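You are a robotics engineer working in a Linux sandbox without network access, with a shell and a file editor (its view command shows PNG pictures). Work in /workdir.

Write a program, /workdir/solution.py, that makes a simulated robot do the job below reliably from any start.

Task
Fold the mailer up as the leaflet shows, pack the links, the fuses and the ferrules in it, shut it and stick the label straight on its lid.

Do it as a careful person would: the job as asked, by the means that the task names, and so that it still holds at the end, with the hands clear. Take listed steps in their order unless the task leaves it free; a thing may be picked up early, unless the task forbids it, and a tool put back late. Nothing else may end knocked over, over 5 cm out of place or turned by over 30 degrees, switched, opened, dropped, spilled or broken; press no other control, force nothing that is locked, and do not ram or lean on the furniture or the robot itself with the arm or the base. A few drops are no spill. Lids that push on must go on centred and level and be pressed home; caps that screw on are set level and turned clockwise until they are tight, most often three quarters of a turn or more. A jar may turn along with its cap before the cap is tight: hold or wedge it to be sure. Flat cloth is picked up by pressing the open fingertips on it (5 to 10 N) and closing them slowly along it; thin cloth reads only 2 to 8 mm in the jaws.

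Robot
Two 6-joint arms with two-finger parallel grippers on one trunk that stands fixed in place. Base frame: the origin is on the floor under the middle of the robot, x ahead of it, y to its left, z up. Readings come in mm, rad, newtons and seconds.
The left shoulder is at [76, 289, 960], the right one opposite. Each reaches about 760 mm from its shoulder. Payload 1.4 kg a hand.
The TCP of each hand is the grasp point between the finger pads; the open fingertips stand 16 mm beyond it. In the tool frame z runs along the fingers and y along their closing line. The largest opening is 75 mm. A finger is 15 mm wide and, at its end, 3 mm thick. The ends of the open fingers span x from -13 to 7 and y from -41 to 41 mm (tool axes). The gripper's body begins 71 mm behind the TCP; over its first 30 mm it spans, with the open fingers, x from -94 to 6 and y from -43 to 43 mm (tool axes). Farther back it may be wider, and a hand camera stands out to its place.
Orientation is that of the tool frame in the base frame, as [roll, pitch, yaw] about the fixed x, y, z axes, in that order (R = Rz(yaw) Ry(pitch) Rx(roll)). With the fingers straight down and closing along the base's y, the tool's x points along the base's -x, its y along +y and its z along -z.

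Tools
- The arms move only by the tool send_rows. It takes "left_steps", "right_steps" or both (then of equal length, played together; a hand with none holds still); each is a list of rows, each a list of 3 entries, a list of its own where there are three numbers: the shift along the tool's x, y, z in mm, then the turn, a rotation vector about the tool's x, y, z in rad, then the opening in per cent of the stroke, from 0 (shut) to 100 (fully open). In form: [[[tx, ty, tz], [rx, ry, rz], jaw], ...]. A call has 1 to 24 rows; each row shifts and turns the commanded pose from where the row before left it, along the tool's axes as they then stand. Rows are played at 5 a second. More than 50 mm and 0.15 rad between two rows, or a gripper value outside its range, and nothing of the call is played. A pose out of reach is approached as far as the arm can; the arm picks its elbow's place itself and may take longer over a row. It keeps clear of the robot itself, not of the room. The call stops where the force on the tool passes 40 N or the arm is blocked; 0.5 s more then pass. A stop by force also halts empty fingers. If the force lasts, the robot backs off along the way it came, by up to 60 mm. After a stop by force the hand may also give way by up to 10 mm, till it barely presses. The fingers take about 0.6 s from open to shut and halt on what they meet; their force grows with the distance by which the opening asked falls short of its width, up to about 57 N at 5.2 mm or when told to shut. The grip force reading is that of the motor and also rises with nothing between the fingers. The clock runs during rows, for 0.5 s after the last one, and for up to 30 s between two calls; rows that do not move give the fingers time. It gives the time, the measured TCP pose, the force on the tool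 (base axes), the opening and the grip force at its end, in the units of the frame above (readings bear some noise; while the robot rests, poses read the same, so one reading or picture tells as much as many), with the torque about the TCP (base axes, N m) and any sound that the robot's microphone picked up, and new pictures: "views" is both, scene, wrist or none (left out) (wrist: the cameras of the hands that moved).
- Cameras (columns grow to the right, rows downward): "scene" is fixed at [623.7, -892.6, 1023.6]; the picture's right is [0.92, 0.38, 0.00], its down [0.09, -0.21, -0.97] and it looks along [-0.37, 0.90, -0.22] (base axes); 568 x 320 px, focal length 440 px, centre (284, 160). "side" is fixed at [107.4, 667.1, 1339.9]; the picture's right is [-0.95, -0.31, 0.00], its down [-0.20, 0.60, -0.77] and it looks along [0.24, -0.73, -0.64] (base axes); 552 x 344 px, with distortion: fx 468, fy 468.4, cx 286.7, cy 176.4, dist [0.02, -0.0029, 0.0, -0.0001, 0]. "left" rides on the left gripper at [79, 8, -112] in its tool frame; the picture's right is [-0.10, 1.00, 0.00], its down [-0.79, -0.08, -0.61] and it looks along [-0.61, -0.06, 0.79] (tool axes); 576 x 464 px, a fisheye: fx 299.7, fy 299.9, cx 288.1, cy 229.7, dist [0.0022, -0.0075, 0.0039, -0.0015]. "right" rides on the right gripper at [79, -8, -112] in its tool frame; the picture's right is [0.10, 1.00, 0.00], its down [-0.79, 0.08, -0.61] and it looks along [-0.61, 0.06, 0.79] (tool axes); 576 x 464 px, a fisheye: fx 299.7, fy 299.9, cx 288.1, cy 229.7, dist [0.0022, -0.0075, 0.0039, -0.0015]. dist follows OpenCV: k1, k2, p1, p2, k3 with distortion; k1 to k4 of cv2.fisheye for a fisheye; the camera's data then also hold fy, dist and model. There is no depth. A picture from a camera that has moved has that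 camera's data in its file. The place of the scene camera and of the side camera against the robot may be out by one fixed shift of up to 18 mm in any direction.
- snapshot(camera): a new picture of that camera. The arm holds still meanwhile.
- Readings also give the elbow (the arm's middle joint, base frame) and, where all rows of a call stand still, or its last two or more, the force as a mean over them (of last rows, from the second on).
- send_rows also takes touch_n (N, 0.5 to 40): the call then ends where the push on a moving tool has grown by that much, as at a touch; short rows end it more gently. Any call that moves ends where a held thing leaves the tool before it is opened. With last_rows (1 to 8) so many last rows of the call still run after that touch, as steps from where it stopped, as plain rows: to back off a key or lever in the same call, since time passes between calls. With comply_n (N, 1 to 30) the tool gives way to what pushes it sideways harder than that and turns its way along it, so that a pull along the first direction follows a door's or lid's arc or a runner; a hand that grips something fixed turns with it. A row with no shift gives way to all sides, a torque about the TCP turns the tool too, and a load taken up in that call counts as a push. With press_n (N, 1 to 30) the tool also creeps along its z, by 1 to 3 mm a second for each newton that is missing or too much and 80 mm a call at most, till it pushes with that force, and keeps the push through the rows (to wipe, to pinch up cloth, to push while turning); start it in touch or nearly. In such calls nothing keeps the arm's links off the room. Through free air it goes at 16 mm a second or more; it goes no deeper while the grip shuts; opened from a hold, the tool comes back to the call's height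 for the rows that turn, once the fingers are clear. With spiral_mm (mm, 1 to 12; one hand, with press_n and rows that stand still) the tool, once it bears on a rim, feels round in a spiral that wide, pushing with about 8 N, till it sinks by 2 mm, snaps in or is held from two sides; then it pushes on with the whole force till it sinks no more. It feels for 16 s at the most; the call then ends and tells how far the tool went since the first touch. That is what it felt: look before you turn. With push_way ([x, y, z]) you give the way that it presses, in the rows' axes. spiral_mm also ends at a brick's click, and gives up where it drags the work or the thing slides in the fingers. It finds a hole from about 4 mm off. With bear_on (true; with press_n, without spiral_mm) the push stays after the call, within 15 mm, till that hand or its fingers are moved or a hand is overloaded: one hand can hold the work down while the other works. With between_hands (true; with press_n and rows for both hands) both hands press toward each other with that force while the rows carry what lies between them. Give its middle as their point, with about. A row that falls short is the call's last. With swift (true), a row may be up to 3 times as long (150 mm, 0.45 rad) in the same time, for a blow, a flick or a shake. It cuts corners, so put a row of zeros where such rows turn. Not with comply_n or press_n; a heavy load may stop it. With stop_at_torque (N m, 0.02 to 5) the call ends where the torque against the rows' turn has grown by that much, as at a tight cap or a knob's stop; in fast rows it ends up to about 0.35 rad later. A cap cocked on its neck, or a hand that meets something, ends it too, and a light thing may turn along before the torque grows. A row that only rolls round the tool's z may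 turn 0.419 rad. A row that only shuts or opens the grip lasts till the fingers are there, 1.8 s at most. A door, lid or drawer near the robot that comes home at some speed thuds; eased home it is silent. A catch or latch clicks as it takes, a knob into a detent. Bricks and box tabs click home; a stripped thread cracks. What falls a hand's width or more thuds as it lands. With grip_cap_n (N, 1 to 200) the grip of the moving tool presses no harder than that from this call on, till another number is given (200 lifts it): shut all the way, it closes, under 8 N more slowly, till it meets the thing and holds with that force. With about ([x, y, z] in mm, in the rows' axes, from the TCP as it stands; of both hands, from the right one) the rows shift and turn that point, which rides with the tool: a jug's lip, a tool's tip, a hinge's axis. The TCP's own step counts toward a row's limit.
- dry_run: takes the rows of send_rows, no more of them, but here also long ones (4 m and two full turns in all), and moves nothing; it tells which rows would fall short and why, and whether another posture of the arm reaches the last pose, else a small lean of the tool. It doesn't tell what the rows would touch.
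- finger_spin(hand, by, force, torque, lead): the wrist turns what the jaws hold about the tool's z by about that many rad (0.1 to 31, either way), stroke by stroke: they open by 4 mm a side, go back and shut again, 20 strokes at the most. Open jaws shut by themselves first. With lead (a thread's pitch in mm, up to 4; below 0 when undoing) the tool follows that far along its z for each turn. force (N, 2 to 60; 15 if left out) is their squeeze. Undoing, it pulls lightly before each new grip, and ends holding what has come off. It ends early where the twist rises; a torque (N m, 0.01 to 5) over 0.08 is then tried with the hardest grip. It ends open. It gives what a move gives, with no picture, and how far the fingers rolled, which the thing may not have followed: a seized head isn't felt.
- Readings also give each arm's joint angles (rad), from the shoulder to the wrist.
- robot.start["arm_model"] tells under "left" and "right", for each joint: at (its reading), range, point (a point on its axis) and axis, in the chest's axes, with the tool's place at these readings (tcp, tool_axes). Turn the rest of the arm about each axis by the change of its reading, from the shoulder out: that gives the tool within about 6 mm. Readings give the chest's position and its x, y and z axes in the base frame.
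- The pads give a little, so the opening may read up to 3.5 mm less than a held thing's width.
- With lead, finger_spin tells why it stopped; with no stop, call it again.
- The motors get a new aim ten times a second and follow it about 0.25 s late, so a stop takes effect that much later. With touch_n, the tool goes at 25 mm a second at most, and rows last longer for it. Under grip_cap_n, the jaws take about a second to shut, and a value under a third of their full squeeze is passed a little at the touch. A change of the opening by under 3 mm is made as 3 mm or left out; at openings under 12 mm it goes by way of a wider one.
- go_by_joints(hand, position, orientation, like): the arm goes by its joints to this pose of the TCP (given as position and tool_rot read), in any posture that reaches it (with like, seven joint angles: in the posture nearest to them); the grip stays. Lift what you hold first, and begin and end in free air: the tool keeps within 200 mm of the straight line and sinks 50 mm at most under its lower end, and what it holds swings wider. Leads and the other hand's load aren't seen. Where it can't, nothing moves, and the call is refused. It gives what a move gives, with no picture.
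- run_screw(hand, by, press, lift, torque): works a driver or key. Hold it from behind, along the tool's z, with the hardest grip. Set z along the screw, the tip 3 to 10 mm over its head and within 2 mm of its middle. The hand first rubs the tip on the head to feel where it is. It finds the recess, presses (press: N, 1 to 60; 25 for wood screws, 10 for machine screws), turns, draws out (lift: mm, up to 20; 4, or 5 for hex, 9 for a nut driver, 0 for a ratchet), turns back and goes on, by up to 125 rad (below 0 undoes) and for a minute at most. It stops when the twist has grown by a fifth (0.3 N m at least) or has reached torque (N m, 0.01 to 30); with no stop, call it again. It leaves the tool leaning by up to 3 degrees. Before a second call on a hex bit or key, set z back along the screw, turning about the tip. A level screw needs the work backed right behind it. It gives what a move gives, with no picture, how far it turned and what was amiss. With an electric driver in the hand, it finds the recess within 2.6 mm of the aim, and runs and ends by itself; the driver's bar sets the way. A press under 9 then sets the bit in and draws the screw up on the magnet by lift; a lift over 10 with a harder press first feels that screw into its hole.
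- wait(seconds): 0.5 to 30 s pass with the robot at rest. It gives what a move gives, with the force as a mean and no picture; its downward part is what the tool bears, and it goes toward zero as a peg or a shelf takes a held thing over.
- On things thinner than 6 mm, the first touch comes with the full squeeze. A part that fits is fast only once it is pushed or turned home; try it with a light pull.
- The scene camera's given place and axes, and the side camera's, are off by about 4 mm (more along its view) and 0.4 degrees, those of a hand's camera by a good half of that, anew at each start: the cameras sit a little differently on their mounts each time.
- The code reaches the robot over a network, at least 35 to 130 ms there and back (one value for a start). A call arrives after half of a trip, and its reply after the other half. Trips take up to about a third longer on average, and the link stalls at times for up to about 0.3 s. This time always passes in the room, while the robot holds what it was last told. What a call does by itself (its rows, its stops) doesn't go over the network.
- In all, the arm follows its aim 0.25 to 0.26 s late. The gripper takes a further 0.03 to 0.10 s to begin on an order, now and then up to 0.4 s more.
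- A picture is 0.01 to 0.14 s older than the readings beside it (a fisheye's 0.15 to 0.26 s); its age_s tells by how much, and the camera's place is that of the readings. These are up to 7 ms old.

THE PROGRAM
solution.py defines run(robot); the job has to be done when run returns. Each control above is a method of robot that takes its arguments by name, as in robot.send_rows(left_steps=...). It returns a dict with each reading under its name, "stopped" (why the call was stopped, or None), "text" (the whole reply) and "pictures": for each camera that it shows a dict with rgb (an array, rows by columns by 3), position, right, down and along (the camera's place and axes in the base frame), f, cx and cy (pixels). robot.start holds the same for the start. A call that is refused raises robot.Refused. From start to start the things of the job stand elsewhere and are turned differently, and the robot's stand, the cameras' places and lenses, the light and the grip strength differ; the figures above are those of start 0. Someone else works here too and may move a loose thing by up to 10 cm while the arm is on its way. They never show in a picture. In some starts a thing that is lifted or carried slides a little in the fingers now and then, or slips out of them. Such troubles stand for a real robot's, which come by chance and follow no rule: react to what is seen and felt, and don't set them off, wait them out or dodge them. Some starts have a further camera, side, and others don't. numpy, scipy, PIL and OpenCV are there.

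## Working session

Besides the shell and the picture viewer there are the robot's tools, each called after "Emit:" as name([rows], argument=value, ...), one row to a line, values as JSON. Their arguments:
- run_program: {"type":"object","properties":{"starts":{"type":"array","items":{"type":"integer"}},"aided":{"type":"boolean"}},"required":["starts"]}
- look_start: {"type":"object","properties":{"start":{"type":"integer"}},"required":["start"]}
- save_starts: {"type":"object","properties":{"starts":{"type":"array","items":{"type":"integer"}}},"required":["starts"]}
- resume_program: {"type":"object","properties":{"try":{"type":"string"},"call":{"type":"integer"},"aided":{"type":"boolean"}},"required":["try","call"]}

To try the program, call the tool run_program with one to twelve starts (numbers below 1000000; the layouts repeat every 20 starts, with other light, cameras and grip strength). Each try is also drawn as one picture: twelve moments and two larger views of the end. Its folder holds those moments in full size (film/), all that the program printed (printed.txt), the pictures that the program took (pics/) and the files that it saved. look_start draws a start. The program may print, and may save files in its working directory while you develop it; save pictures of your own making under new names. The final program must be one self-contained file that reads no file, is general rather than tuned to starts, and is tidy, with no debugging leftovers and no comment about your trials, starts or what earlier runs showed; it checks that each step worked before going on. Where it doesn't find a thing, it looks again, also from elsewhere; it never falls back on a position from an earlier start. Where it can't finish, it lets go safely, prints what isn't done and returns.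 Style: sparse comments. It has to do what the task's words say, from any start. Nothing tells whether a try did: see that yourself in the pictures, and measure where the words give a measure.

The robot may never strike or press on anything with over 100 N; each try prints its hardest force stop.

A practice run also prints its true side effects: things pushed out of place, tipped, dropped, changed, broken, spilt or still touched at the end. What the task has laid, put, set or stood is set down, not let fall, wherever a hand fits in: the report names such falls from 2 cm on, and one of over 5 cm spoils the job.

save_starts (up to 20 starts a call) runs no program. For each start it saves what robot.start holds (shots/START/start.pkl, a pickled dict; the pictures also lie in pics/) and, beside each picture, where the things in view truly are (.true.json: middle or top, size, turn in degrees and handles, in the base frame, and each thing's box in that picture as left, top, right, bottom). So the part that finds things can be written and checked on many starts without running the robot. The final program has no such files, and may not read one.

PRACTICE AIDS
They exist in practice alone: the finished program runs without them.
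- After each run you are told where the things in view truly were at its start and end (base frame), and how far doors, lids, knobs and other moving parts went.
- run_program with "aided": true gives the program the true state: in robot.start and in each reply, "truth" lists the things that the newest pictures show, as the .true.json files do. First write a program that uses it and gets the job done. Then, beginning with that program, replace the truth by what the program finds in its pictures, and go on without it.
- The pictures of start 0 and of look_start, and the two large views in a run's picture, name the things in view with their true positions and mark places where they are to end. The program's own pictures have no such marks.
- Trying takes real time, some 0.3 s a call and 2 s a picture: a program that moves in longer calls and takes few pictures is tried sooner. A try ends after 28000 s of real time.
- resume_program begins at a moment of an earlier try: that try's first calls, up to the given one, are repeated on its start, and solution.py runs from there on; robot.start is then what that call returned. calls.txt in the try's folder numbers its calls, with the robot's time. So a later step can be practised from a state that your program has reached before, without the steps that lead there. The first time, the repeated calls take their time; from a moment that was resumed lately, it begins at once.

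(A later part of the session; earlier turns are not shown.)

```bash
cd /workdir && cat src/e_fold.py src/f_pack.py
```

```text
# ----------------------------------------------------------------- holding

def hold(hand, u, v, back=0, out=40, cam=90, jaw=0, press=20):
    """Presses the card on the table."""
    def at(z, **changes):
        return hand.way((u, v, z), back, out, cam, jaw, **changes)
    hand.approach(at(60), at(22))
    hand.move(at(12), at(0, step=4), at(1, force=(0, 0, -press)))


def let_go(hand, up=60):
    way = hand.aim
    hand.reach(way.but(load=NO_LOAD), way.moved(UP * up))


def rest(hand):
    return hand.way((-20, 190, 150), 10, 30, 120)


def withdraw(hand):
    """From wherever it is, the hand lets go and backs away."""
    way = hand.aim.but(load=NO_LOAD, jaw=max(hand.aim.jaw, 25), step=15)
    out = way.drawn_back(np.clip((110 - hand.place(way)[2]) * 1.3, 30, 120))
    _, v, z = hand.place(out)
    hand.reach(way, out, hand.shifted(out, (0, max(215 - v, 0), max(150 - z, 0))), rest(hand))


def grip_front_wall(hand, press=20):
    def at(jaw, **changes):
        return hand.way((-51.5, 32, 51), 0, 48, 90, jaw, **changes)
    hand.approach(hand.way((-50, 130, 140), 5, 40, 100, 44), at(44).drawn_back(50))
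    hand.move(at(44, step=10), at(0), at(0), at(0), grip_cap_n=200)
    if hand.arm.width > 6:
        raise Trouble('the front wall is not between the fingers')
    hand.move(at(0, force=(0, 0, -press)))


def free_front_wall(hand):
    way = hand.aim.but(load=NO_LOAD)
    hand.move(way, way.but(jaw=40), way.but(jaw=44))
    hand.reach(hand.aim.drawn_back(60), rest(hand))


def lies_at(job, goal, within=7):
    off = gap(job.box, goal)
    return norm(off[:2]) < within and abs(off[5]) < within / 160


def drag(job, goal):
    """Both hands press on the card, each where it has most room, and slide it to the goal."""
    us, v = ((-85, -30, 30, 85, 158), 102) if abs(job.sight.angles).max() < 7 else ((25,), 180)

    def ways(z, **changes):
        def amiss(way):
            return max(abs(T[0, 3] - 395) for T in (way.T, goal @ inv(job.box) @ way.T))
        return {name: min((hand.way((u, v, z), 0, 14, **changes) for u in us), key=amiss) for name, hand in job.hands.items()}
    if lies_at(job, goal):
        return
    job.move(together(ways(100), ways(30)), free=True)
    job.look()
    job.move(together(ways(12), ways(0, step=4), ways(1.4, force=(0, 0, -7))))
    for _ in range(3):
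        before = job.box
        slides = {name: (job.aim(name), goal @ inv(job.box) @ job.aim(name).T) for name in HANDS}
        shifts = {name: end[:3, 3] - way.T[:3, 3] for name, (way, end) in slides.items()}
        rows = max(map(norm, shifts.values())) / 9
        paths = {}
        for name, (way, end) in slides.items():
            pulling = way.pushing(shifts[name] / max(norm(shifts[name]), 8) * 3.5)
            paths[name] = [pulling, pulling.but(T=end, step=max(norm(shifts[name]), 1) / rows), way.but(T=end)]
        job.move(paths)
        job.sight.put(blend(job.box, goal, 0.9))
        job.look(slid=15)
        if lies_at(job, goal) or norm(gap(before, job.box) * (1, 1, 1, 0, 0, 150)) < 0.5 * norm(list(shifts.values())[0]):
            break
    job.move({name: [job.aim(name).but(load=NO_LOAD), job.aim(name).moved(UP * 70)] for name in HANDS}, free=True)
    job.look()


def slide(hand, goal):
    """Moves the box by the wall that the hand holds."""
    job, load = hand.job, hand.aim.load
    for _ in range(3):
        if lies_at(job, goal):
            break
        ways = {name: job.aim(name).but(load=NO_LOAD, step=12) for name in HANDS}
        job.move({name: [way, way.but(T=goal @ inv(job.box) @ way.T)] for name, way in ways.items()})
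        job.sight.put(goal)
        job.look(slid=15)
    hand.move(hand.aim.but(T=hand.arm.tip(), load=load))


def together(*stages):
    return {name: [stage[name] for stage in stages] for name in HANDS}


# ------------------------------------------------------ front and back wall

def pin(hand, hinge, toward, length, to=60, press=9, follow=0.5, **lean):
    """Raises a flat panel by pushing on its far edge toward its crease."""
    holder, key, r = hand.other, 'out' if toward[1] else 'back', length + 2
    at, held = hand.flap(hinge, toward, **lean), holder.aim

    def arc(a, press, radius=r, n=-1.4, push=1.5, step=7):
        return at(a, radius, n, push, press, step=step, **{key: lean.get(key, 0) + follow * max(a - 8, 0)})
    hand.reach(at(0, r + 12, 30), at(0, r + 12, 14))
    hand.move(at(0, r + 12, 4, step=10), at(0, r + 12, -2.4, step=2.5), at(0, r + 12, -1.4, -6))
    hand.job.move({hand.name: [at(0, r + 1, -1.4, -5.5, 3, step=2.5)] + [at(0, r, -1.4, -5.5, press * f) for f in (0.6, 0.8, 1)],
                   holder.name: [held] * 4 + [held.pushing(hand.vector(np.r_[toward, 0]) * 3.5)]})
    rising = zip(np.linspace(10, to, 4)[1:], (press, press * 0.8, press * 0.6))
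    hand.move(arc(0, press, push=0), arc(10, press, step=5), *[arc(a, p) for a, p in rising])
    hand.job.move({hand.name: [arc(to, 0), arc(to, 0, length + 25, 10, 0, 10)], holder.name: [held]})


def hold_side(hand):
    if not hand.aim.load.any():
        hold(hand, -5, 155, out=41, jaw=68, press=30)


def take_ear(hand):
    """Raises the back ear and takes it as a handle."""
    job, holder, ear = hand.job, hand.other, hand.name + ' back ear'
    if job.angles[ear] < 15:
        job.move({hand.name: [hand.way((84, 141, 90), 4, 2)], holder.name: [holder.way((88, 30, 90), 10, 40, 150)]}, free=True)
        hold(holder, 88, 30, 10, 40, 150)
        for _ in range(3):
            pin(hand, (84, 79.9), (0, 1), 47, to=50, back=4, out=2)
            job.look({ear: 22})
            if job.angles[ear] > 14:
                break
        let_go(holder)
        job.need(ear, 14)
    if job.angles['front wall'] < 12:
        hold(holder, -73, 60, -5, 36, 102, press=18)
    else:
        hold_side(holder)
    at = hand.flap((92, 79.9), (0, 1), out=45, back=-24, step=8, jaw=40, pad=1)
    hand.reach(at(0, 62, 45, step=20), at(0, 62, 20))
    hand.move(at(0, 60, 3), at(0, 44, 2, step=5))
    hand.move(*[at(a, r, -1.4, 1.5) for a, r in ((14, 41), (30, 37), (45, 32), (45, 26))],
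              at(45, 26, -1.4, jaw=3), *[at(45, 26, jaw=0)] * 3, grip_cap_n=35)
    return hand.aim.but(T=hand.arm.tip())


def crease_walls(hand):
    """By the ear the card is tipped up round the front crease, and then the back wall round its own."""
    job, holder = hand.job, hand.other
    grip = take_ear(hand)

    def lifted(u, a, push=0.0):
        return hand.turned(grip, (u, 0, 0), (0, -1, 0), a).but(step=12).pushing(hand.vector(forth(a)) * push)
    if job.angles['front wall'] < 12:
        hand.move(*[lifted(-51.5, a, 1.5) for a in (15, 30, 45, 57)])
        job.wait(6)
        hand.move(lifted(-51.5, 42, 0.5), lifted(-51.5, 28))
        holder.move(holder.aim.but(load=NO_LOAD), holder.shifted(holder.aim, (-10, 25, 50)))
        job.move({hand.name: [lifted(-51.5, 14), grip], holder.name: [holder.way((-60, 140, 80), 0, 45, 95)]})
        job.look({'front wall': 26, hand.name + ' back ear': 42})
        hold_side(holder)
    hand.move(*[lifted(51.5, a, 0.5) for a in (15, 30, 45, 65)])
    job.wait(5)
    down = lifted(51.5, 27)
    hand.move(lifted(51.5, 42, 0.5), down, down.but(jaw=30))
    hand.reach(hand.aim.drawn_back(50), hand.way((120, 185, 150), 20, 55))
    job.look({'back wall': 28, hand.name + ' back ear': 24})


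def overfold(hand, at, end):
    """Card springs far back, so a wall is pressed well past upright and kept there a while."""
    hand.move(*[at(a, step=8).pushing(hand.vector((-0.2 * end, 0, -1)) * press) for a, press in ((146, 8.5), (154, 14))])
    hand.job.wait(8)


def raise_back_wall(hand):
    job = hand.job
    hold_side(hand.other)
    flap = hand.flap((51.5, 0), (1, 0), along=48, step=15)

    def at(a, r=57, out=45, push=0, **changes):
        return flap(a, r, -4, push, out=out, back=np.interp(a, (35, 80, 115, 140), (30, 0, 0, -16)), **changes)
    start = job.need('back wall', 15)
    arc = ((45, 183, 64, 1), (65, 174, 64, 1), (80, 155, 60, 1), (100, 130, 50, 1.5), (120, 108, 45, 1.8))
    hand.reach(at(start + 12, 190, 58, along=125), at(start - 14, 188, 62, along=108))
    hand.move(at(start - 14, 188, 64), at(start, 187, 64, 0.5), *[at(*stage) for stage in arc if stage[0] > start + 5],
              at(130, 80, 45, 2.5, step=8), at(140, 57, 45, 3.6, step=8))
    overfold(hand, at, 1)
    hand.move(at(136, 62), at(118, 100, 50), at(98, 135, 60), at(74, 140, 60))
    hand.reach(at(66, 140, 60, along=160), rest(hand))
    let_go(hand.other)
    hand.other.reach(rest(hand.other))
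    job.look({'back wall': 88, 'left back ear': -20, 'right back ear': -20})
    job.need('back wall', 75)


def raise_front_wall(hand):
    """The finger's face takes the wall's raised edge and carries it round."""
    job = hand.job
    hold_side(hand.other)
    start = job.need('front wall', 8)
    flap = hand.flap((-51.5, -35), (-1, 0), cam=90, step=7)
    deep = min(71 * sind(start), 15)
    half = 2 + 0.156 * deep

    def on_edge(a, push=2.5, press=4, away=0, **changes):
        back = np.interp(a, (20, 55), (2, 14))
        w = a + back
        r, n = (71 - deep * sind(w) + half * cosd(w), -1.4 - deep * cosd(w) - half * sind(w)) if w < 99 else (71 - deep, -4)
        return flap(a, r + away, n, push, press * np.clip((69 - w) / 60, 0, 1), back=back, out=np.interp(a, (15, 50), (0, 22)), **changes)

    def at(a, push=0, step=10):
        return flap(a, 57, -4, push, along=10, back=8, out=25, step=step)
    first = on_edge(start, 0, 0, 10)
    hand.reach(hand.way((-30, 200, 130), 0, 20, 130), hand.way((-110, 150, 110), 2, 0, 90), first.moved(UP * (30 + deep), 25))
    hand.move(first.moved(UP * 5, 10), first.but(step=2.5), on_edge(start, 0, 2, 1, step=2.5),
              *[on_edge(a) for a in (start + 1, 35, 50, 70, 90) if a > start], at(100, 2.7), at(118, 2.8), at(140, 3.4))
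    overfold(hand, at, -1)
    hand.move(*[at(a) for a in (140, 120, 100, 80, 70)])
    hand.reach(hand.shifted(at(68), (0, 0, 70)), hand.way((-70, 130, 140), 5, 30, 100), rest(hand))
    let_go(hand.other)
    hand.other.reach(rest(hand.other))
    job.look({'front wall': 88, 'left front ear': -15, 'right front ear': -15})
    job.need('front wall', 75)


# ---------------------------------------------------------------- the sides

# Per ear angle: the hand's lean, the way it leans (0 outward, 90 to the front) and its camera's way.
BACK_EAR = ((0, 28, 50, 75, 100, 125, 155), (46, 51, 54, 56, 55, 48, 47), (2, 22, 36, 50, 58, 78, 90),
            (180, 188, 195, 193, 185, 180, 180))
FRONT_EAR = ((0, 30, 60, 90, 125, 155), (45, 45, 45, 45, 45, 45), (26, 13, 6, 3, -2, -5), (90, 90, 88, 86, 85, 85))


def behind_flap(hand, hinge, end, angle, r, z, table, push=0, gap=5, step=9):
    """The fingertip behind a flap that swings about an upright crease at the back (end 1) or front (-1)."""
    lean, way, cam = (np.interp(angle, table[0], row) for row in table[1:])
    radial, ahead = np.array([-end * sind(angle), cosd(angle), 0]), np.array([-end * cosd(angle), -sind(angle), 0])
    return hand.way(np.r_[hinge, z] + radial * r - ahead * gap, atand(tand(lean) * sind(way)),
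                    atand(tand(lean) * cosd(way)), cam, force=ahead * push, step=step)


def fold_ear(hand, end, low):
    """A wall that nothing holds tips over unless its ear is pushed at the very foot."""
    job = hand.job
    name = f"{hand.name} {'back' if end > 0 else 'front'} ear"

    def at(e, r=31, push=0, gap=5):
        z = np.interp(e, (-5, 10, 40, 90), (8, 4, 4, 7)) if low else 15
        way = behind_flap(hand, (51.5 * end, 79.9), end, e, r, z, BACK_EAR if end > 0 else FRONT_EAR, push, gap)
        return way.pushing(-UP * push * low * np.interp(e, (0, 15, 40, 80), (0, 2, 2, 0)))
    start = job.angles[name]
    if start > 82:
        return
    first = at(start, 38, gap=22 - 0.3 * min(start, 0))
    hand.reach(hand.shifted(first, (0, 50, 65), 25), hand.shifted(first, (0, 32, 20)))
    arc = ((-12, 36), (0, 36), (20, 36), (40, 35), (60, 33), (80, 31), (100, 30), (120, 30), (138, 30), (152, 30))
    hand.move(hand.shifted(first, (0, 0, 4), 8), *[at(e, r, 1, np.interp(e, (0, 90, 150), (5, 2, -2))) for e, r in arc if e > start - 5])
    job.wait(8)
    hand.reach(at(130), at(100), at(75), hand.shifted(at(75), (0, 30, 10)), hand.shifted(at(75), (0, 60, 70)))
    job.look({name: 94})
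    job.need(name, 80, 112)


def trim_back_wall(hand, goal=86.5):
    """Short of upright the ear is in the side wall's way, past upright the wing; a touch on the wing sets it."""
    job = hand.job
    at = hand.flap((51.5, 0), (1, 0), out=58, along=112, step=10)
    beyond = {1: 1.5, -1: 1.5}
    for _ in range(4):
        start = job.angles['back wall']
        if abs(start - goal) <= 2.3:
            return
        way = 1 if start < goal else -1
        gap = -8.5 if way > 0 else 22
        near = at(start - 5 * way, 112, gap - 4 * way)
        clear = [hand.shifted(near, (0, 55, 25)), hand.shifted(near, (-50, 80, 45))]
        hand.reach(*clear[::-1])
        hand.move(near, at(goal + beyond[way] * way, 112, gap, 0.3 * way, step=5))
        hand.reach(near, *clear)
        job.look({'back wall': goal})
        beyond[way] += (goal - job.angles['back wall']) * way
    job.need('back wall', 82, 90)


def across(a):
    return np.array([0, cosd(a), sind(a)])


def on_inner_wall(outer, top, inner, r):
    """A point on the inner wall's back, r from its crease, and the way to push it on."""
    a = outer + top + inner
    return (0, 83.1, 0) + 71.1 * across(outer) + 6.9 * across(outer + top) + r * across(a) - 1.4 * across(a + 90), across(a + 90)


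def stand_side(hand):
    """Lifts the inner wall's edge, gets a finger under it and carries it up and in, the outer wall following."""
    job, side = hand.job, hand.name

    def under(outer, top, inner, depth, lean, back, push=1):
        a = max(outer + top + inner, 99 - lean)
        p = on_inner_wall(outer, top, inner, 69)[0] - depth * across(a) - 2 * across(a + 90)
        return hand.way(p, back, lean, force=across(a + 90) * push, step=8)
    hand.reach(hand.way((-25, 239, 90), 0, 2))
    pin(hand, (-25, 159), (0, 1), 69, to=68, press=11, follow=0.35, out=2)
    job.look({side + ' inner wall': 25})
    raised = job.need(side + ' inner wall', 10, 60)
    depth = min(69 * sind(raised), 20)
    first = under(0, 0, raised, depth, 25, 0, 0)
    hand.move(*[hand.shifted(first, (0, v, z), step) for v, z, step in ((25, 30, 20), (12, 3, 10), (10, -1, 3), (1, -1, 3))])
    hand.move(under(2, 8, raised + 10, depth, 30, 5), under(12, 10, raised + 15, 22, 32, 15), under(30, 10, raised + 12, 25, 35, 25),
              under(55, 8, raised + 8, 27, 35, 30), under(80, 8, raised + 8, 27, 32, 30), under(92, 10, raised + 10, 27, 30, 30))
    job.sight.assume({side + ' wall top': 10}, True)
    job.look({side + ' outer wall': 85, side + ' inner wall': 46})
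    job.need(side + ' outer wall', 65)


PALM = (6, 0, -88)
LATCHED = {'front ear': 89.5, 'back ear': 89.5, 'outer wall': 89.6, 'wall top': 92, 'inner wall': 87.5}


def astride(hand, v, z, jaw, down=0, roll=0, pry=0):
    """The fingers on both sides of the side wall, the palm on its rim, the inner fingertip prying outward."""
    way = hand.turned(hand.way((24, v, z), 43, 0, jaw=jaw, step=5), (0, v, 76), (1, 0, 0), roll)
    return way.pushing(hand.vector((0, -1.5 * (down > 0) - pry, -down)), PALM).pushing(hand.vector((0, pry, 0)))


def roll_side(hand):
    """One finger keeps the outer wall upright while the other rolls the inner wall over and down."""
    def one(a, lean, jaw):
        p, ahead = on_inner_wall(92, 12, a - 104, 42)
        return hand.way(p + (9, 0, 0), 39, lean, 180, jaw, -1, ahead * 2.5, 8)

    def two(a, r, z, u, press=1.5):
        p = (u, 81, 78) + r * across(a) - 1.4 * across(a + 90)
        d = (u, 82, z) - p
        return hand.way(p, 42, atand(-d[2] / d[1]), 180, min(75, norm(d)), -1, across(a + 90) * 2.3 - (0, press, 0), 7)
    hand.move(one(146, 8, 0), *[one(148, 8, jaw) for jaw in (15, 30, 45, 60, 75)], one(160, 28, 75))
    hand.move(two(170, 42, 60, 14), two(185, 43, 58, 16), two(205, 45, 51, 19), two(232, 45, 40, 22), two(248, 45, 33, 23, 2),
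              astride(hand, 78.5, 22, 16, 2), astride(hand, 77.5, 19, 16, 7), astride(hand, 77.5, 19, 16, 7))


def latch_side(hand):
    """The palm presses the rim while the tab is slid over its narrow slot, outward and then back."""
    job = hand.job
    job.heard = ''
    v = hand.local(PALM)[1]

    def sweep(rows, *stages):
        steps = np.vstack([np.linspace(a, b, rows) for a, b in zip(stages, stages[1:])])
        hand.move(*[astride(hand, v, 17, *step) for step in steps])
    for pry, down in ((11, 22), (15, 24), (19, 24)):
        sweep(7, (16, 7, 7, 0), (16, down, 8, 0), (16, down, 10, pry / 2), (16, down, 12, pry))
        if 'click' not in job.heard:
            sweep(7, (16, down, 12, pry), (20, down, 12, 0), (23, 8, 10, 0), (23, down, 10, 0))
        if 'click' in job.heard:
            break
    hand.move(*[astride(hand, v + 2, 16, 26, 25, 3)] * 6, astride(hand, v, 21, 30), astride(hand, v, 32, 44))
    hand.reach(hand.shifted(astride(hand, 79.7, 32, 44), (-15, 0, 80), 15))
    if 'click' not in job.heard:
        raise Trouble(f'the {hand.name} tab did not click home')
    job.sight.assume({f'{hand.name} {name}': angle for name, angle in LATCHED.items()}, True)


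def fold_side(hand, first):
    hand.reach(hand.way((20, 200, 130), 5, 40))
    fold_ear(hand, 1, first)
    fold_ear(hand, -1, False)
    if first:
        trim_back_wall(hand)
    hand.reach(hand.way((-10, 210, 130), 5, 20, 135))
    stand_side(hand)
    roll_side(hand)
    latch_side(hand)
    hand.approach(rest(hand))


# ----------------------------------------------------------------- packing

def pack(hand, name, floor):
    """Takes a carton by its long sides and sets it down in the box at the given height."""
    job = hand.job
    held = hand.way((8, 0, floor + 3.5), 33, 0, 180, 66)
    grip = inv(job.box @ pose((5, 0, floor + CARTON[2] / 2))) @ held.T

    def around(carton):
        ways = [held.but(T=screw(carton[:3, 3], (0, -1, 0), tilt) @ carton @ flat(0, 0, 0, turn) @ grip)
                for tilt in (0, 0.08, 0.16, 0.24) for turn in (0, math.pi)]
        return max(ways, key=lambda way: min(hand.arm.joints(way.moved(UP * 85))[1], 0.08))

    def round_wing(way):
        u, v, _ = hand.place(way)
        return [hand.way(p, 33, 0, 180, way.jaw) for p in ((min(u, 150), max(v, 225), 98), (-15, 225, 98), (-15, 120, 98))]
    hand.reach(*round_wing(around(job.things[name]))[1::-1])
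    pick = around(job.fetch(name, hand, lambda carton: [around(carton).moved(UP * up, 25) for up in (80, 24)]))
    hand.move(pick.but(step=6), pick.but(jaw=52))
    hand.move(*[pick.but(jaw=0)] * 6, grip_cap_n=10)
    if not 40 < hand.arm.width < 50:
        raise Trouble(f'the {name} are not between the fingers')
    above, held = hand.aim.moved(UP * 85, 12), held.but(jaw=0)
    over = hand.shifted(held, (-6, 0, 88 - floor))
    hand.reach(above, *round_wing(above), over, carrying=True)
    hand.reach(hand.shifted(held, (0, 0, 14), 10), carrying=True)
    hand.move(hand.shifted(held, (0, 0, 1), 4), carrying=True)
    hand.move(*[hand.aim.but(jaw=60)] * 3)
    hand.reach(over.but(jaw=60, step=12), hand.way((-15, 120, 98), 33, 0, 180, 60))


def lies_inside(hand, name):
    """Looks into the box for a carton's colour."""
    job = hand.job
    hand.approach(hand.way((-18, 160, 165), 5, 15, 100))
    view = job.views([hand.name])[0]
    inside = apply(job.box, grid((-44, 45, 2), (-66, 67, 2), 25))
    return np.sum(tone_at(view, colour_tone(view, name), inside) > 0.6) * 4 > 0.4 * CARTON[0] * PRINTED


# ---------------------------------------------------------------- shutting

LID_HINGE = np.array([51.5, 0, 70.9])
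WING = ((0, 30, 60, 90, 120, 158), (52, 55, 58, 62, 65, 68), (-1, 4, 14, 27, 42, 52), (180,) * 6)


def on_lid(lid, r, n=HALF_CARD):
    return LID_HINGE + r * forth(lid) - n * forth(lid + 90)


def on_tuck(lid, tuck, r, n=HALF_CARD):
    return on_lid(lid, 100, 0) + r * forth(lid + tuck) - n * forth(lid + tuck + 90)


def grip_lid(hand):
    def at(jaw, **changes):
        return hand.way(on_lid(hand.job.angles['lid'], 42, 0) + (0, 60, 0), 0, 70, 90, jaw, **changes)
    hand.approach(hand.way((10, 200, 180), 5, 55, 100, 44), at(44).drawn_back(95))
    hand.move(at(44, step=12), at(0), at(0), at(0), grip_cap_n=200)
    if hand.arm.width > 6:
        raise Trouble('the lid is not between the fingers')
    hand.move(at(0, force=(-1.5, 0, -5)))


def free_lid(hand):
    way = hand.aim.but(load=NO_LOAD)
    hand.move(way, way.but(jaw=40), way.but(jaw=44))
    hand.reach(hand.aim.drawn_back(95), hand.way((-10, 200, 170), 5, 50, 100))


def fold_tuck(hand, top=108):
    """The hand on the lid pushes back as hard as this one pushes on the flap."""
    job, holder = hand.job, hand.other
    held = holder.aim

    def at(k, n=5, push=0):
        p = on_tuck(0, k, np.interp(k, (0, 50), (55, 50)), n) + (0, 12, 0)
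        return hand.way(p, np.interp(k, (20, 146), (-5, 22)), 42, 90, force=forth(k + 90) * push, step=10)
    start = job.angles['tuck flap']
    first = at(start, 18)
    hand.reach(hand.way((0, 170, 250), 0, 40, 100), hand.shifted(first, (0, 50, 40)))
    hand.move(first.but(step=12), at(start, 5, 2))
    arc = [at(k, 4, 4.5) for k in np.linspace(start, top, 20)]
    job.move({hand.name: arc, holder.name: [held.pushing(-way.load[:3] * (1, 1, 0)) for way in arc]})
    job.move({hand.name: [at(top), at(80), at(45)], holder.name: [held]})
    hand.reach(hand.shifted(at(45), (0, 60, 25)))
    job.look({'tuck flap': 57})
    job.need('tuck flap', 40, 80)


def fold_wing(hand, force):
    job, name = hand.job, hand.name + ' lid wing'

    def at(e, r=38, push=0, gap=5):
        return behind_flap(hand, (51.5, 72), 1, e, r, 108, WING, push, gap)
    for more in (0, 1.5, 3):
        start = job.angles[name]
        first = at(start, 40, gap=20)
        if start < 45:
            hand.reach(hand.shifted(first, (0, 45, 70), 25))
        hand.reach(hand.shifted(first, (0, 35, 25)))
        hand.move(first, *[at(e, push=np.interp(e, (90, 150), (2.4, force + more))) for e in np.linspace(start, 158, 9)])
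        job.wait(8)
        hand.reach(at(135), at(105), at(75), hand.shifted(at(75), (0, 70, 25)))
        job.look({name: 92})
        if job.angles[name] > 86:
            break
    job.need(name, 83, 104)


def shut_lid(hand):
    """One fingertip on the tuck flap and one on the lid steer the flap in behind the front wall."""
    job = hand.job
    slack = job.angles['tuck flap']

    def between(far, near, force):
        line = far - near
        return hand.way((far + near) / 2 + (0, 10, 3), atand(line[2] / line[0]), 35, 90, norm(line), force=force, step=7)

    def flap_push(lid, tuck):
        return forth(lid + tuck + 90) * 4.5 * min(1, (tuck - slack) / 60)

    def lead(lid, tuck, jaw, n=HALF_CARD):
        near = on_tuck(lid, tuck, 42, n)
        return between(near - jaw * forth(85), near, flap_push(lid, tuck))

    def pinch(lid, tuck, r):
        return between(on_lid(lid, r), on_tuck(lid, tuck, 42), flap_push(lid, tuck) + forth(lid + 90) * np.interp(lid, (15, 50), (1.3, 3.3)))

    def press(lid, jaw, back, down):
        return between(on_lid(lid, 68), on_lid(lid, 68) + jaw * forth(90 + back), (0, 0, -down))
    hand.approach(*[hand.shifted(lead(job.angles['lid'], slack, 60, 12), shift) for shift in ((-10, 80, 25), (0, 0, 15))])
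    start = job.angles['lid']
    first = lead(start, slack, 60, 12)
    hand.move(first, lead(start + 2, 78, 60), lead(start + 6, 92, 54), pinch(15, 95, 80), pinch(24, 96, 76), pinch(33, 98, 72),
              pinch(38, 106, 69), pinch(41, 118, 67), pinch(44, 130, 66), pinch(52, 130, 66), pinch(63, 126, 66))
    hand.move(press(66, 52, 22, 4), press(76, 62, 8, 5), press(88, 62, 0, 8), press(91, 62, 0, 14))
    job.wait(20)
    hand.reach(press(88, 62, 0, 0), hand.shifted(press(88, 62, 0, 0), (0, 0, 70)))
    job.look({'lid': 91, 'tuck flap': 92})


# --------------------------------------------------------------- the label

LABEL_GRIP = 12.0
LID_TOP = 72.0


def label_way(frame, u, z, back=45, jaw=0, step=6):
    """The fingertips above or below the label's middle line; frame is where the label lies."""
    R = rot((0, math.radians(90 - back), 0)) @ axes((cosd(10), sind(10), 0), (0, 1, 0))
    return Way(frame @ pose((u - LABEL[0] / 2, 0, z), R), jaw, step=step)


def peel_label(hand):
    job = hand.job

    def at(frame, u, z, **changes):
        room = [back for back in (45, 41, 37) if hand.arm.joints(label_way(frame, -30, 0, back))[1] > 0.08]
        return label_way(frame, u, z, max(room, default=33), **changes)
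    frame = job.fetch('label', hand, lambda label: [at(label, -35, 60, jaw=30, step=25), at(label, -22, 12, jaw=26, step=15)])
    hand.reach(at(frame, -10, 1, jaw=26))
    hand.move(at(frame, LABEL_GRIP, 0, jaw=26, step=4), *[at(frame, LABEL_GRIP, 0)] * 4, grip_cap_n=200)
    hand.move(*[at(frame, LABEL_GRIP + u, z) for u, z in ((3, 15), (8, 35), (10, 60))], at(frame, LABEL_GRIP, 95, step=12))


def lay_label(hand):
    """The label's far end is set on the lid and held there while the fingers slide out from under the near end."""
    job, helper = hand.job, hand.other
    goal = job.box @ pose((1, -20, LID_TOP))
    free = LABEL[0] - LABEL_GRIP

    def slanted(a, lift=0, **changes):
        return label_way(goal, LABEL[0] - free * cosd(a), free * sind(a) + lift, **changes)

    def on_label(u, z=0, press=0, **changes):
        return helper.way((u, 24, LID_TOP + z), -14, 35, 90, force=(0, 0, -press), **changes)
    hand.reach(slanted(47, 14, step=12))
    hand.move(slanted(45, -1, step=4), slanted(30), slanted(15, back=50), slanted(7, back=52))
    helper.reach(helper.shifted(on_label(27), (0, 60, 60)), on_label(27, 14))
    helper.move(on_label(27, step=4), on_label(27, press=6))
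    hand.move(slanted(7, back=52, jaw=12), label_way(goal, -12, 7, 52, 12, 4))
    hand.reach(label_way(goal, -20, 50, 45, 12, 12), rest(hand))
    for u in (9, -9, -27):
        helper.move(helper.aim.moved(UP * 9, 10), on_label(u, 9, step=10), on_label(u, step=4), *[on_label(u, press=7)] * 2)
    let_go(helper)
```

```bash
cd /workdir && cat src/g_run.py; cat src/x_dev.py x_dev.py 2>/dev/null
```

```text
# ----------------------------------------------------------------- the job

THINGS = {'links': 0.72, 'fuses': 0.72, 'ferrules': 0.72, 'label': 0.52}
WORK_X = 378


class Job(Rig):
    """The robot together with what it knows of the table."""

    def __init__(self, robot):
        super().__init__(robot)
        self.hands = {name: Hand(self, name) for name in HANDS}
        self.sight = Sight(self.arms.values())
        self.sight.place[0] = 350
        self.things = {}

    @property
    def box(self):
        return self.sight.box()

    @property
    def angles(self):
        return dict(zip(CREASES, self.sight.angles))

    def need(self, name, low, high=180):
        angle = self.angles[name]
        if not low <= angle <= high:
            raise Trouble(f'the {name} stands at {angle:.0f} degrees')
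        return angle

    def views(self, hands=HANDS):
        return [View(self.arms[hand], self.robot.snapshot(camera=hand)['pictures'][hand], self.arms.values()) for hand in hands]

    def keeping_aims(self, fit, *arguments):
        """A fit changes where the hands are thought to be; they are not to move for that."""
        before = {hand: arm.tip() for hand, arm in self.arms.items()}
        result = fit(*arguments)
        for hand, arm in self.arms.items():
            arm.aim = arm.aim.but(T=arm.tip() @ inv(before[hand]) @ arm.aim.T)
        return result

    def look(self, expected=None, slid=6):
        before = self.box
        if self.keeping_aims(self.sight.follow, self.views(), expected or {}, slid) < 0.05:
            raise Trouble('lost sight of the mailer')
        if not lies_at(self, before, 4 * slid):
            raise Trouble('the mailer was moved')

    def survey(self):
        """Finds the flat card, and learns the arms' errors from several views of it."""
        sight, seen = self.sight, []
        stands = (((-10, 150, 215), 0, 0, 180), ((10, 125, 125), 35, 0, 180), ((50, 140, 125), 0, 42, 170), ((30, 130, 110), 0, 35, 90))
        room = {name: [hand.way(*stand) for stand in stands] for name, hand in self.hands.items()}
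        for k in range(len(stands)):
            self.move({name: [ways[k]] for name, ways in room.items()}, free=True)
            seen += self.views()
            if k == 0:
                sight.shift(seen, 154, 49)
            self.keeping_aims(sight.refine, seen, np.r_[20, 20, 0.1, np.full(len(CREASES), 0.5)])
        sight.settle()
        for name in THINGS:
            place, score = max((find_thing(view, name) for view in seen), key=lambda found: found[1])
            self.things[name] = place if score > THINGS[name] else self.search(name)

    def spot(self, name, hand):
        place, score = find_thing(self.views([hand.name])[0], name)
        return place if score > THINGS[name] else None

    def search(self, name):
        """Looks for a thing from several places above its side of the table."""
        hand = self.hands[LEFT if name == 'label' else RIGHT]
        for x, y in ((370, 300), (450, 260), (400, 400), (310, 220)):
            hand.reach(Way(pose((x, y * SIDE[hand.name], 930), axes((0.1, 0, -1), (-1, 0, 0))), 0))
            place = self.spot(name, hand)
            if place is not None:
                return place
        raise Trouble(f'found no {name}')

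    def fetch(self, name, hand, ways):
        """Goes to a thing by stages, and starts over where it is not seen to lie as before."""
        stage = 0
        for _ in range(8):
            before = self.things[name]
            hand.reach(ways(before)[stage])
            place = self.spot(name, hand)
            if place is not None and norm(gap(before, place)[:2]) < (16, 8)[stage]:
                self.things[name] = place
                if stage:
                    return place
                stage = 1
                continue
            hand.reach(ways(before)[0])
            place = self.spot(name, hand) if stage else place
            self.things[name], stage = self.search(name) if place is None else place, 0
        raise Trouble(f'could not get to the {name}')

    def recover(self, parts):
        """Frees both hands and finds out how the mailer and the given parts of it stand."""
        for _ in range(3):
            try:
                for hand in self.hands.values():
                    withdraw(hand)
                return self.look({name: angle for name, angle in self.angles.items() if any(part in name for part in parts)}, 40)
            except Trouble as trouble:
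                print('While backing away:', trouble)

    def attempt(self, step, parts, *arguments):
        for tries_left in (3, 2, 1, 0):
            try:
                return step(self, *arguments)
            except Trouble as trouble:
                if not tries_left:
                    raise
                print('Trying again:', trouble)
                self.recover(parts)

    def choose_spot(self):
        """How far left to work, so that the card clears the cartons' board and the hand clears the label feeder."""
        def room(y):
            used = np.vstack([apply(on_table(self.near_x(), y, 8), EDGE_AT), apply(on_table(WORK_X, y), [(85, -170, 0), (-5, -275, 0)])])
            board = min((abs(apply(inv(self.things[name]), used)[:, :2]) - (58, 40)).max(1).min() for name in COLOURS)
            return min(board - 10, self.things['label'][1, 3] - y - 332, 0) - 0.05 * abs(y)
        return max(range(-80, 61, 4), key=room)

    def near_x(self):
        return np.clip(self.box[0, 3], 308, 365)


def on_table(x, y, turn=0):
    return flat(x, y, TABLE + HALF_CARD, math.radians(turn))


def set_up_back(job):
    left = job.hands[LEFT]
    if job.angles['back wall'] < 75:
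        drag(job, on_table(job.near_x(), job.choose_spot(), 8))
        if job.angles['back wall'] < 15 or job.angles['front wall'] < 12:
            crease_walls(left)
        raise_back_wall(left)


def set_up_front(job):
    if job.angles['front wall'] < 75:
        drag(job, on_table(WORK_X, job.choose_spot()))
        raise_front_wall(job.hands[LEFT])


def packing_spot(job):
    return on_table(385, min(0, job.things['label'][1, 3] - 300))


def close_side(job, side):
    hand, y = job.hands[side], job.choose_spot()
    grip_front_wall(hand.other)
    if job.angles[side + ' wall top'] < 80:
        slide(hand.other, on_table(WORK_X, y if side == RIGHT else min(y, job.things['label'][1, 3] - 400)))
        fold_side(hand, side == RIGHT)
    if side == LEFT:
        slide(hand.other, packing_spot(job))
    free_front_wall(hand.other)


def bring_back(job):
    if not lies_at(job, packing_spot(job), 30):
        grip_front_wall(job.hands[RIGHT])
        slide(job.hands[RIGHT], packing_spot(job))
        free_front_wall(job.hands[RIGHT])


def put_in(job, name):
    right = job.hands[RIGHT]
    bring_back(job)
    pack(right, name, HALF_CARD + CARTON[2] * list(COLOURS).index(name))
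    if not lies_inside(right.other, name):
        raise Trouble(f'the {name} are not in the box')


def fold_flaps(job):
    left, right = job.hands.values()
    right.reach(rest(right))
    bring_back(job)
    if job.angles['right lid wing'] < 83:
        grip_lid(left)
        if job.angles['tuck flap'] < 40:
            fold_tuck(right)
        fold_wing(right, 2.4)
        right.reach(rest(right))
        free_lid(left)
    if job.angles['left lid wing'] < 83:
        grip_front_wall(right)
        fold_wing(left, 3.8)
        left.reach(rest(left))
        free_front_wall(right)


def shut(job):
    shut_lid(job.hands[RIGHT])
    job.need('lid', 86)


def stick_label(job):
    left, right = job.hands.values()
    right.reach(right.way((30, 215, 160), 0, 35, 120))
    peel_label(left)
    lay_label(left)
    right.approach(rest(right))


STEPS = (
    ('raising the back wall', set_up_back, ('back wall', 'front wall', 'back ear')),
    ('raising the front wall', set_up_front, ('front wall', 'front ear')),
    *((f'closing the {side} side', close_side, (side + ' front', side + ' back', side + ' outer', side + ' inner'), side)
      for side in (RIGHT, LEFT)),
    *((f'packing the {name}', put_in, (), name) for name in COLOURS),
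    ('folding the flaps of the lid', fold_flaps, ('lid', 'tuck')),
    ('shutting the lid', shut, ('lid', 'tuck')),
    ('sticking the label on', stick_label, ()))


def whole(job, first=0):
    if not first:
        job.survey()
    for _, *step in STEPS[first:]:
        job.attempt(*step)

import pickle, time, sys, copy
np.set_printoptions(precision=1,suppress=True,linewidth=170)
LOG=open('log.txt','w')
def log(*a): print(*a,file=LOG,flush=True)
def short(n): return n.replace('left ','L').replace('right ','R').replace(' wall','').replace('wall ','').replace(' ear','E').replace('lid ','').replace(' flap','')
I=lambda v:','.join(str(int(round(x))) for x in v)
def plain(job):
    d={k:v for k,v in vars(job).items() if k not in ('robot','arms','hands','sight','states','looks','spots','move')}
    return pickle.dumps((d,{h:{**vars(a),'aim':tuple(a.aim)} for h,a in job.arms.items()},{k:v for k,v in vars(job.sight).items() if k not in('arms','doubt','seen')}))
def unplain(cls,state,robot=None):
    d,A,S=pickle.loads(state); s=cls.__new__(cls); vars(s).update(d); s.robot=robot; s.arms={}; s.states={}; s.looks=[]; s.spots=[]
    for h,v in A.items(): a=s.arms[h]=Arm.__new__(Arm); vars(a).update(v); a.aim=Way(*a.aim)
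    s.hands={h:Hand(s,h) for h in HANDS}; s.sight=Sight(s.arms.values()); vars(s.sight).update(S); return s
PICS=[]
class Tap:
    "counts calls, keeps truth"
    def __init__(s,robot): s.r=robot; s.start=robot.start; s.Refused=robot.Refused; s.job=None
    def __getattr__(s,name):
        def f(**k):
            j=s.job
            if j.film and name=='send_rows': k['views']=j.film
            r=getattr(s.r,name)(**k); j.n+=1; j.clock=r.get('clock',j.clock)
            if name=='snapshot' and k['camera'] in HANDS: p=r['pictures'][k['camera']]; PICS.append({**p,'rgb':cv2.imencode('.png',p['rgb'])[1]})
            for t in r.get('truth',[]): j.true[t['name']]=t; j.fresh[t['name']]=j.n
            for l in r.get('text','').split('\n'):
                if re.search('leant|heard|stopped in|out of reach',l): log('  !',j.n,re.sub(r'out of reach, approached as far as the arm can: row \d+|the arm would ','',l)[:110])
            return r
        return f
class Dev(Job):
    def __init__(s,robot):
        s.n=0; s.clock=0; s.true={t['name']:t for t in robot.start.get('truth',[])}; s.fresh={}; s.states={}; s.looks=[]; s.spots=[]; s.gauge=None; s.told={}; s.film=None; s.loud=0; s.fix=1; s.depth=0
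        super().__init__(robot)
    def keeping_aims(s,*a): r=super().keeping_aims(*a); s.fit=r or 0; return r
    def save(s): s.states[s.n]=plain(s)
    def dump(s): pickle.dump(s.states,open('states.pkl','wb')); pickle.dump(s.looks,open('looks.pkl','wb')); pickle.dump(s.spots,open('spots.pkl','wb'))
    def move(s,paths,*a,**k):
        f=sys._getframe(1)
        while f.f_code.co_name in ('move','reach'): f=f.f_back
        s.depth+=1
        try: super().move(paths,*a,**k)
        finally:
            s.depth-=1
            if not s.depth:
                s.save()
                if s.loud: log(' ',s.n,f.f_code.co_name,*[f"{h[0]} e{I(inv(s.box)[:3,:3]@gap(s.aim(h).T,s.arms[h].tip())[:3]*(1,SIDE[h],1))} F{I(s.arms[h].force)} w{s.arms[h].width:.0f}" for h in paths],s.changes() if s.film else '')
    def wait(s,t): super().wait(t); s.save()
    def true_box(s): m=s.true['mailer']; return flat(*m['centre'][:2],721.4,math.radians(m['yaw']+90))
    def true_angles(s): return np.array([s.true.get('mailer '+n,{}).get('now',0) for n in CREASES])
    def changes(s):
        txt=''
        if not s.true: return txt
        B=s.true_box(); d=np.r_[B[:2,3],math.degrees(yaw_of(B)),s.true['mailer']['tilt'] or 0]
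        if abs(d-s.told.get('box',0)).max()>2.5: txt+=' box'+I(d); s.told['box']=d
        for n,a in zip(CREASES,s.true_angles()):
            if abs(a-s.told.get(n,0))>2.5: txt+=f' {short(n)}={a:.0f}'; s.told[n]=a
        for n in THINGS:
            t=s.true.get(n)
            if t:
                d=np.r_[t['centre'],t['yaw'],t['tilt'] or 0]
                if abs(d-s.told.setdefault(n,d)).max()>3: txt+=f' {n}@'+I(np.r_[apply(inv(B),t['centre']),t['yaw']-math.degrees(yaw_of(B)),d[4]]); s.told[n]=d
        return txt
    def survey(s):
        super().survey(); s.save()
        if s.true:
            s.gauge=s.box@inv(s.true_box())
            log(s.n,'surveyed',s.changes(),'gauge',I(gap(s.true_box(),s.box)*(1,1,1,57,57,57)),*[n[0:2]+I((s.things[n][:3,3]-apply(s.gauge,s.true[n]['centre']))[:2]) for n in THINGS])
    def spot(s,name,hand):
        before=plain(s); r=super().spot(name,hand); t=s.true.get(name); s.save()
        if t:
            s.spots.append(dict(name=name,hand=hand.name,before=before,pic=PICS[-1],true=t))
            log(' ',s.n,'spot',name,r is not None and I(np.r_[r[:3,3]-apply(s.gauge,t['centre']),(math.degrees(yaw_of(r))-t['yaw']+90*(name=='label')+90)%180-90]),s.changes())
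        else: log(' ',s.n,'spot',name,r is not None and I(r[:3,3]))
        return r
    def look(s,expected=None,slid=6):
        k=dict(slid=slid)
        before,n,t=plain(s),s.n,time.process_time(); s.sight.margins={}
        try: super().look(expected,**k)
        finally:
            t=time.process_time()-t; txt=''; m=s.n
            if s.true:
                s.robot.snapshot(camera='scene'); A=s.true_angles(); B=s.gauge@s.true_box(); e=gap(B,s.box)[[0,1,5]]*(1,1,57.3)
                txt=s.changes()+' | e'+I(e)+(f' FIT{s.fit:.2f}' if s.fit<.3 else ''); ok=np.array([s.fresh.get('mailer '+c,0)>=n for c in CREASES])
                for c,name in enumerate(CREASES):
                    d=s.sight.angles[c]-A[c]; mg=s.sight.margins.get(name)
                    if mg is not None or (abs(d)>5 and ok[c]): txt+=f" {short(name)}{d:+.0f}"+(f'({mg:.0f})' if mg is not None else '')+('' if ok[c] else '?')
                    if abs(d)>6 and ok[c] and s.fix: s.sight.angles[c]=A[c]; txt+='!'
                if (norm(e[:2])>9 or abs(e[2])>4) and s.fix: s.sight.put(B); txt+=' PLACE!'
                s.looks.append(dict(pics=PICS[-2:],n=n,m=m,before=before,expected=expected,k=k,angles=A,fresh=ok,box=B,true=copy.deepcopy(s.true)))
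            else: txt=f' fit{s.fit:.2f} box'+I(s.sight.place*(1,1,57.3))+''.join(f' {short(c)}={s.angles[c]:.0f}({g:.0f})' for c,g in s.sight.margins.items())
            log(f' {m} look'+txt+(f' {t:.0f}s' if t>4 else '')); s.save()
def traced(f):
    def g(*a,**k):
        j=getattr(a[0],'job',a[0])
        if not hasattr(j,'n'): return f(*a,**k)
        log(j.n,f.__name__,getattr(a[0],'name',' ')[0],*[x for x in a[1:3] if isinstance(x,(int,str))],f't={j.clock:.0f}'); j.save(); return f(*a,**k)
    return g
for name in 'drag slide crease_walls raise_back_wall raise_front_wall grip_front_wall fold_ear trim_back_wall stand_side roll_side latch_side pack grip_lid fold_tuck fold_wing shut_lid peel_label lay_label lies_inside withdraw'.split():
    if name in globals(): globals()[name]=traced(globals()[name])
def print(*a): log('##',*[str(x)[:120] for x in a])
def begin(robot):
    tap=Tap(robot); job=tap.job=unplain(Dev,STATE,tap) if STATE else Dev(tap); return job
def stepwise(g,film='both'):
    "every way a call of its own, with pictures"
    g.film=film; g.loud=1; old=g.move
    def move(paths,*a,**k):
        if len(paths)>1 or g.depth: return old(paths,*a,**k)
        (h,W),=paths.items()
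        for w in W: old({h:[w]},*a,**k)
    g.move=move
```

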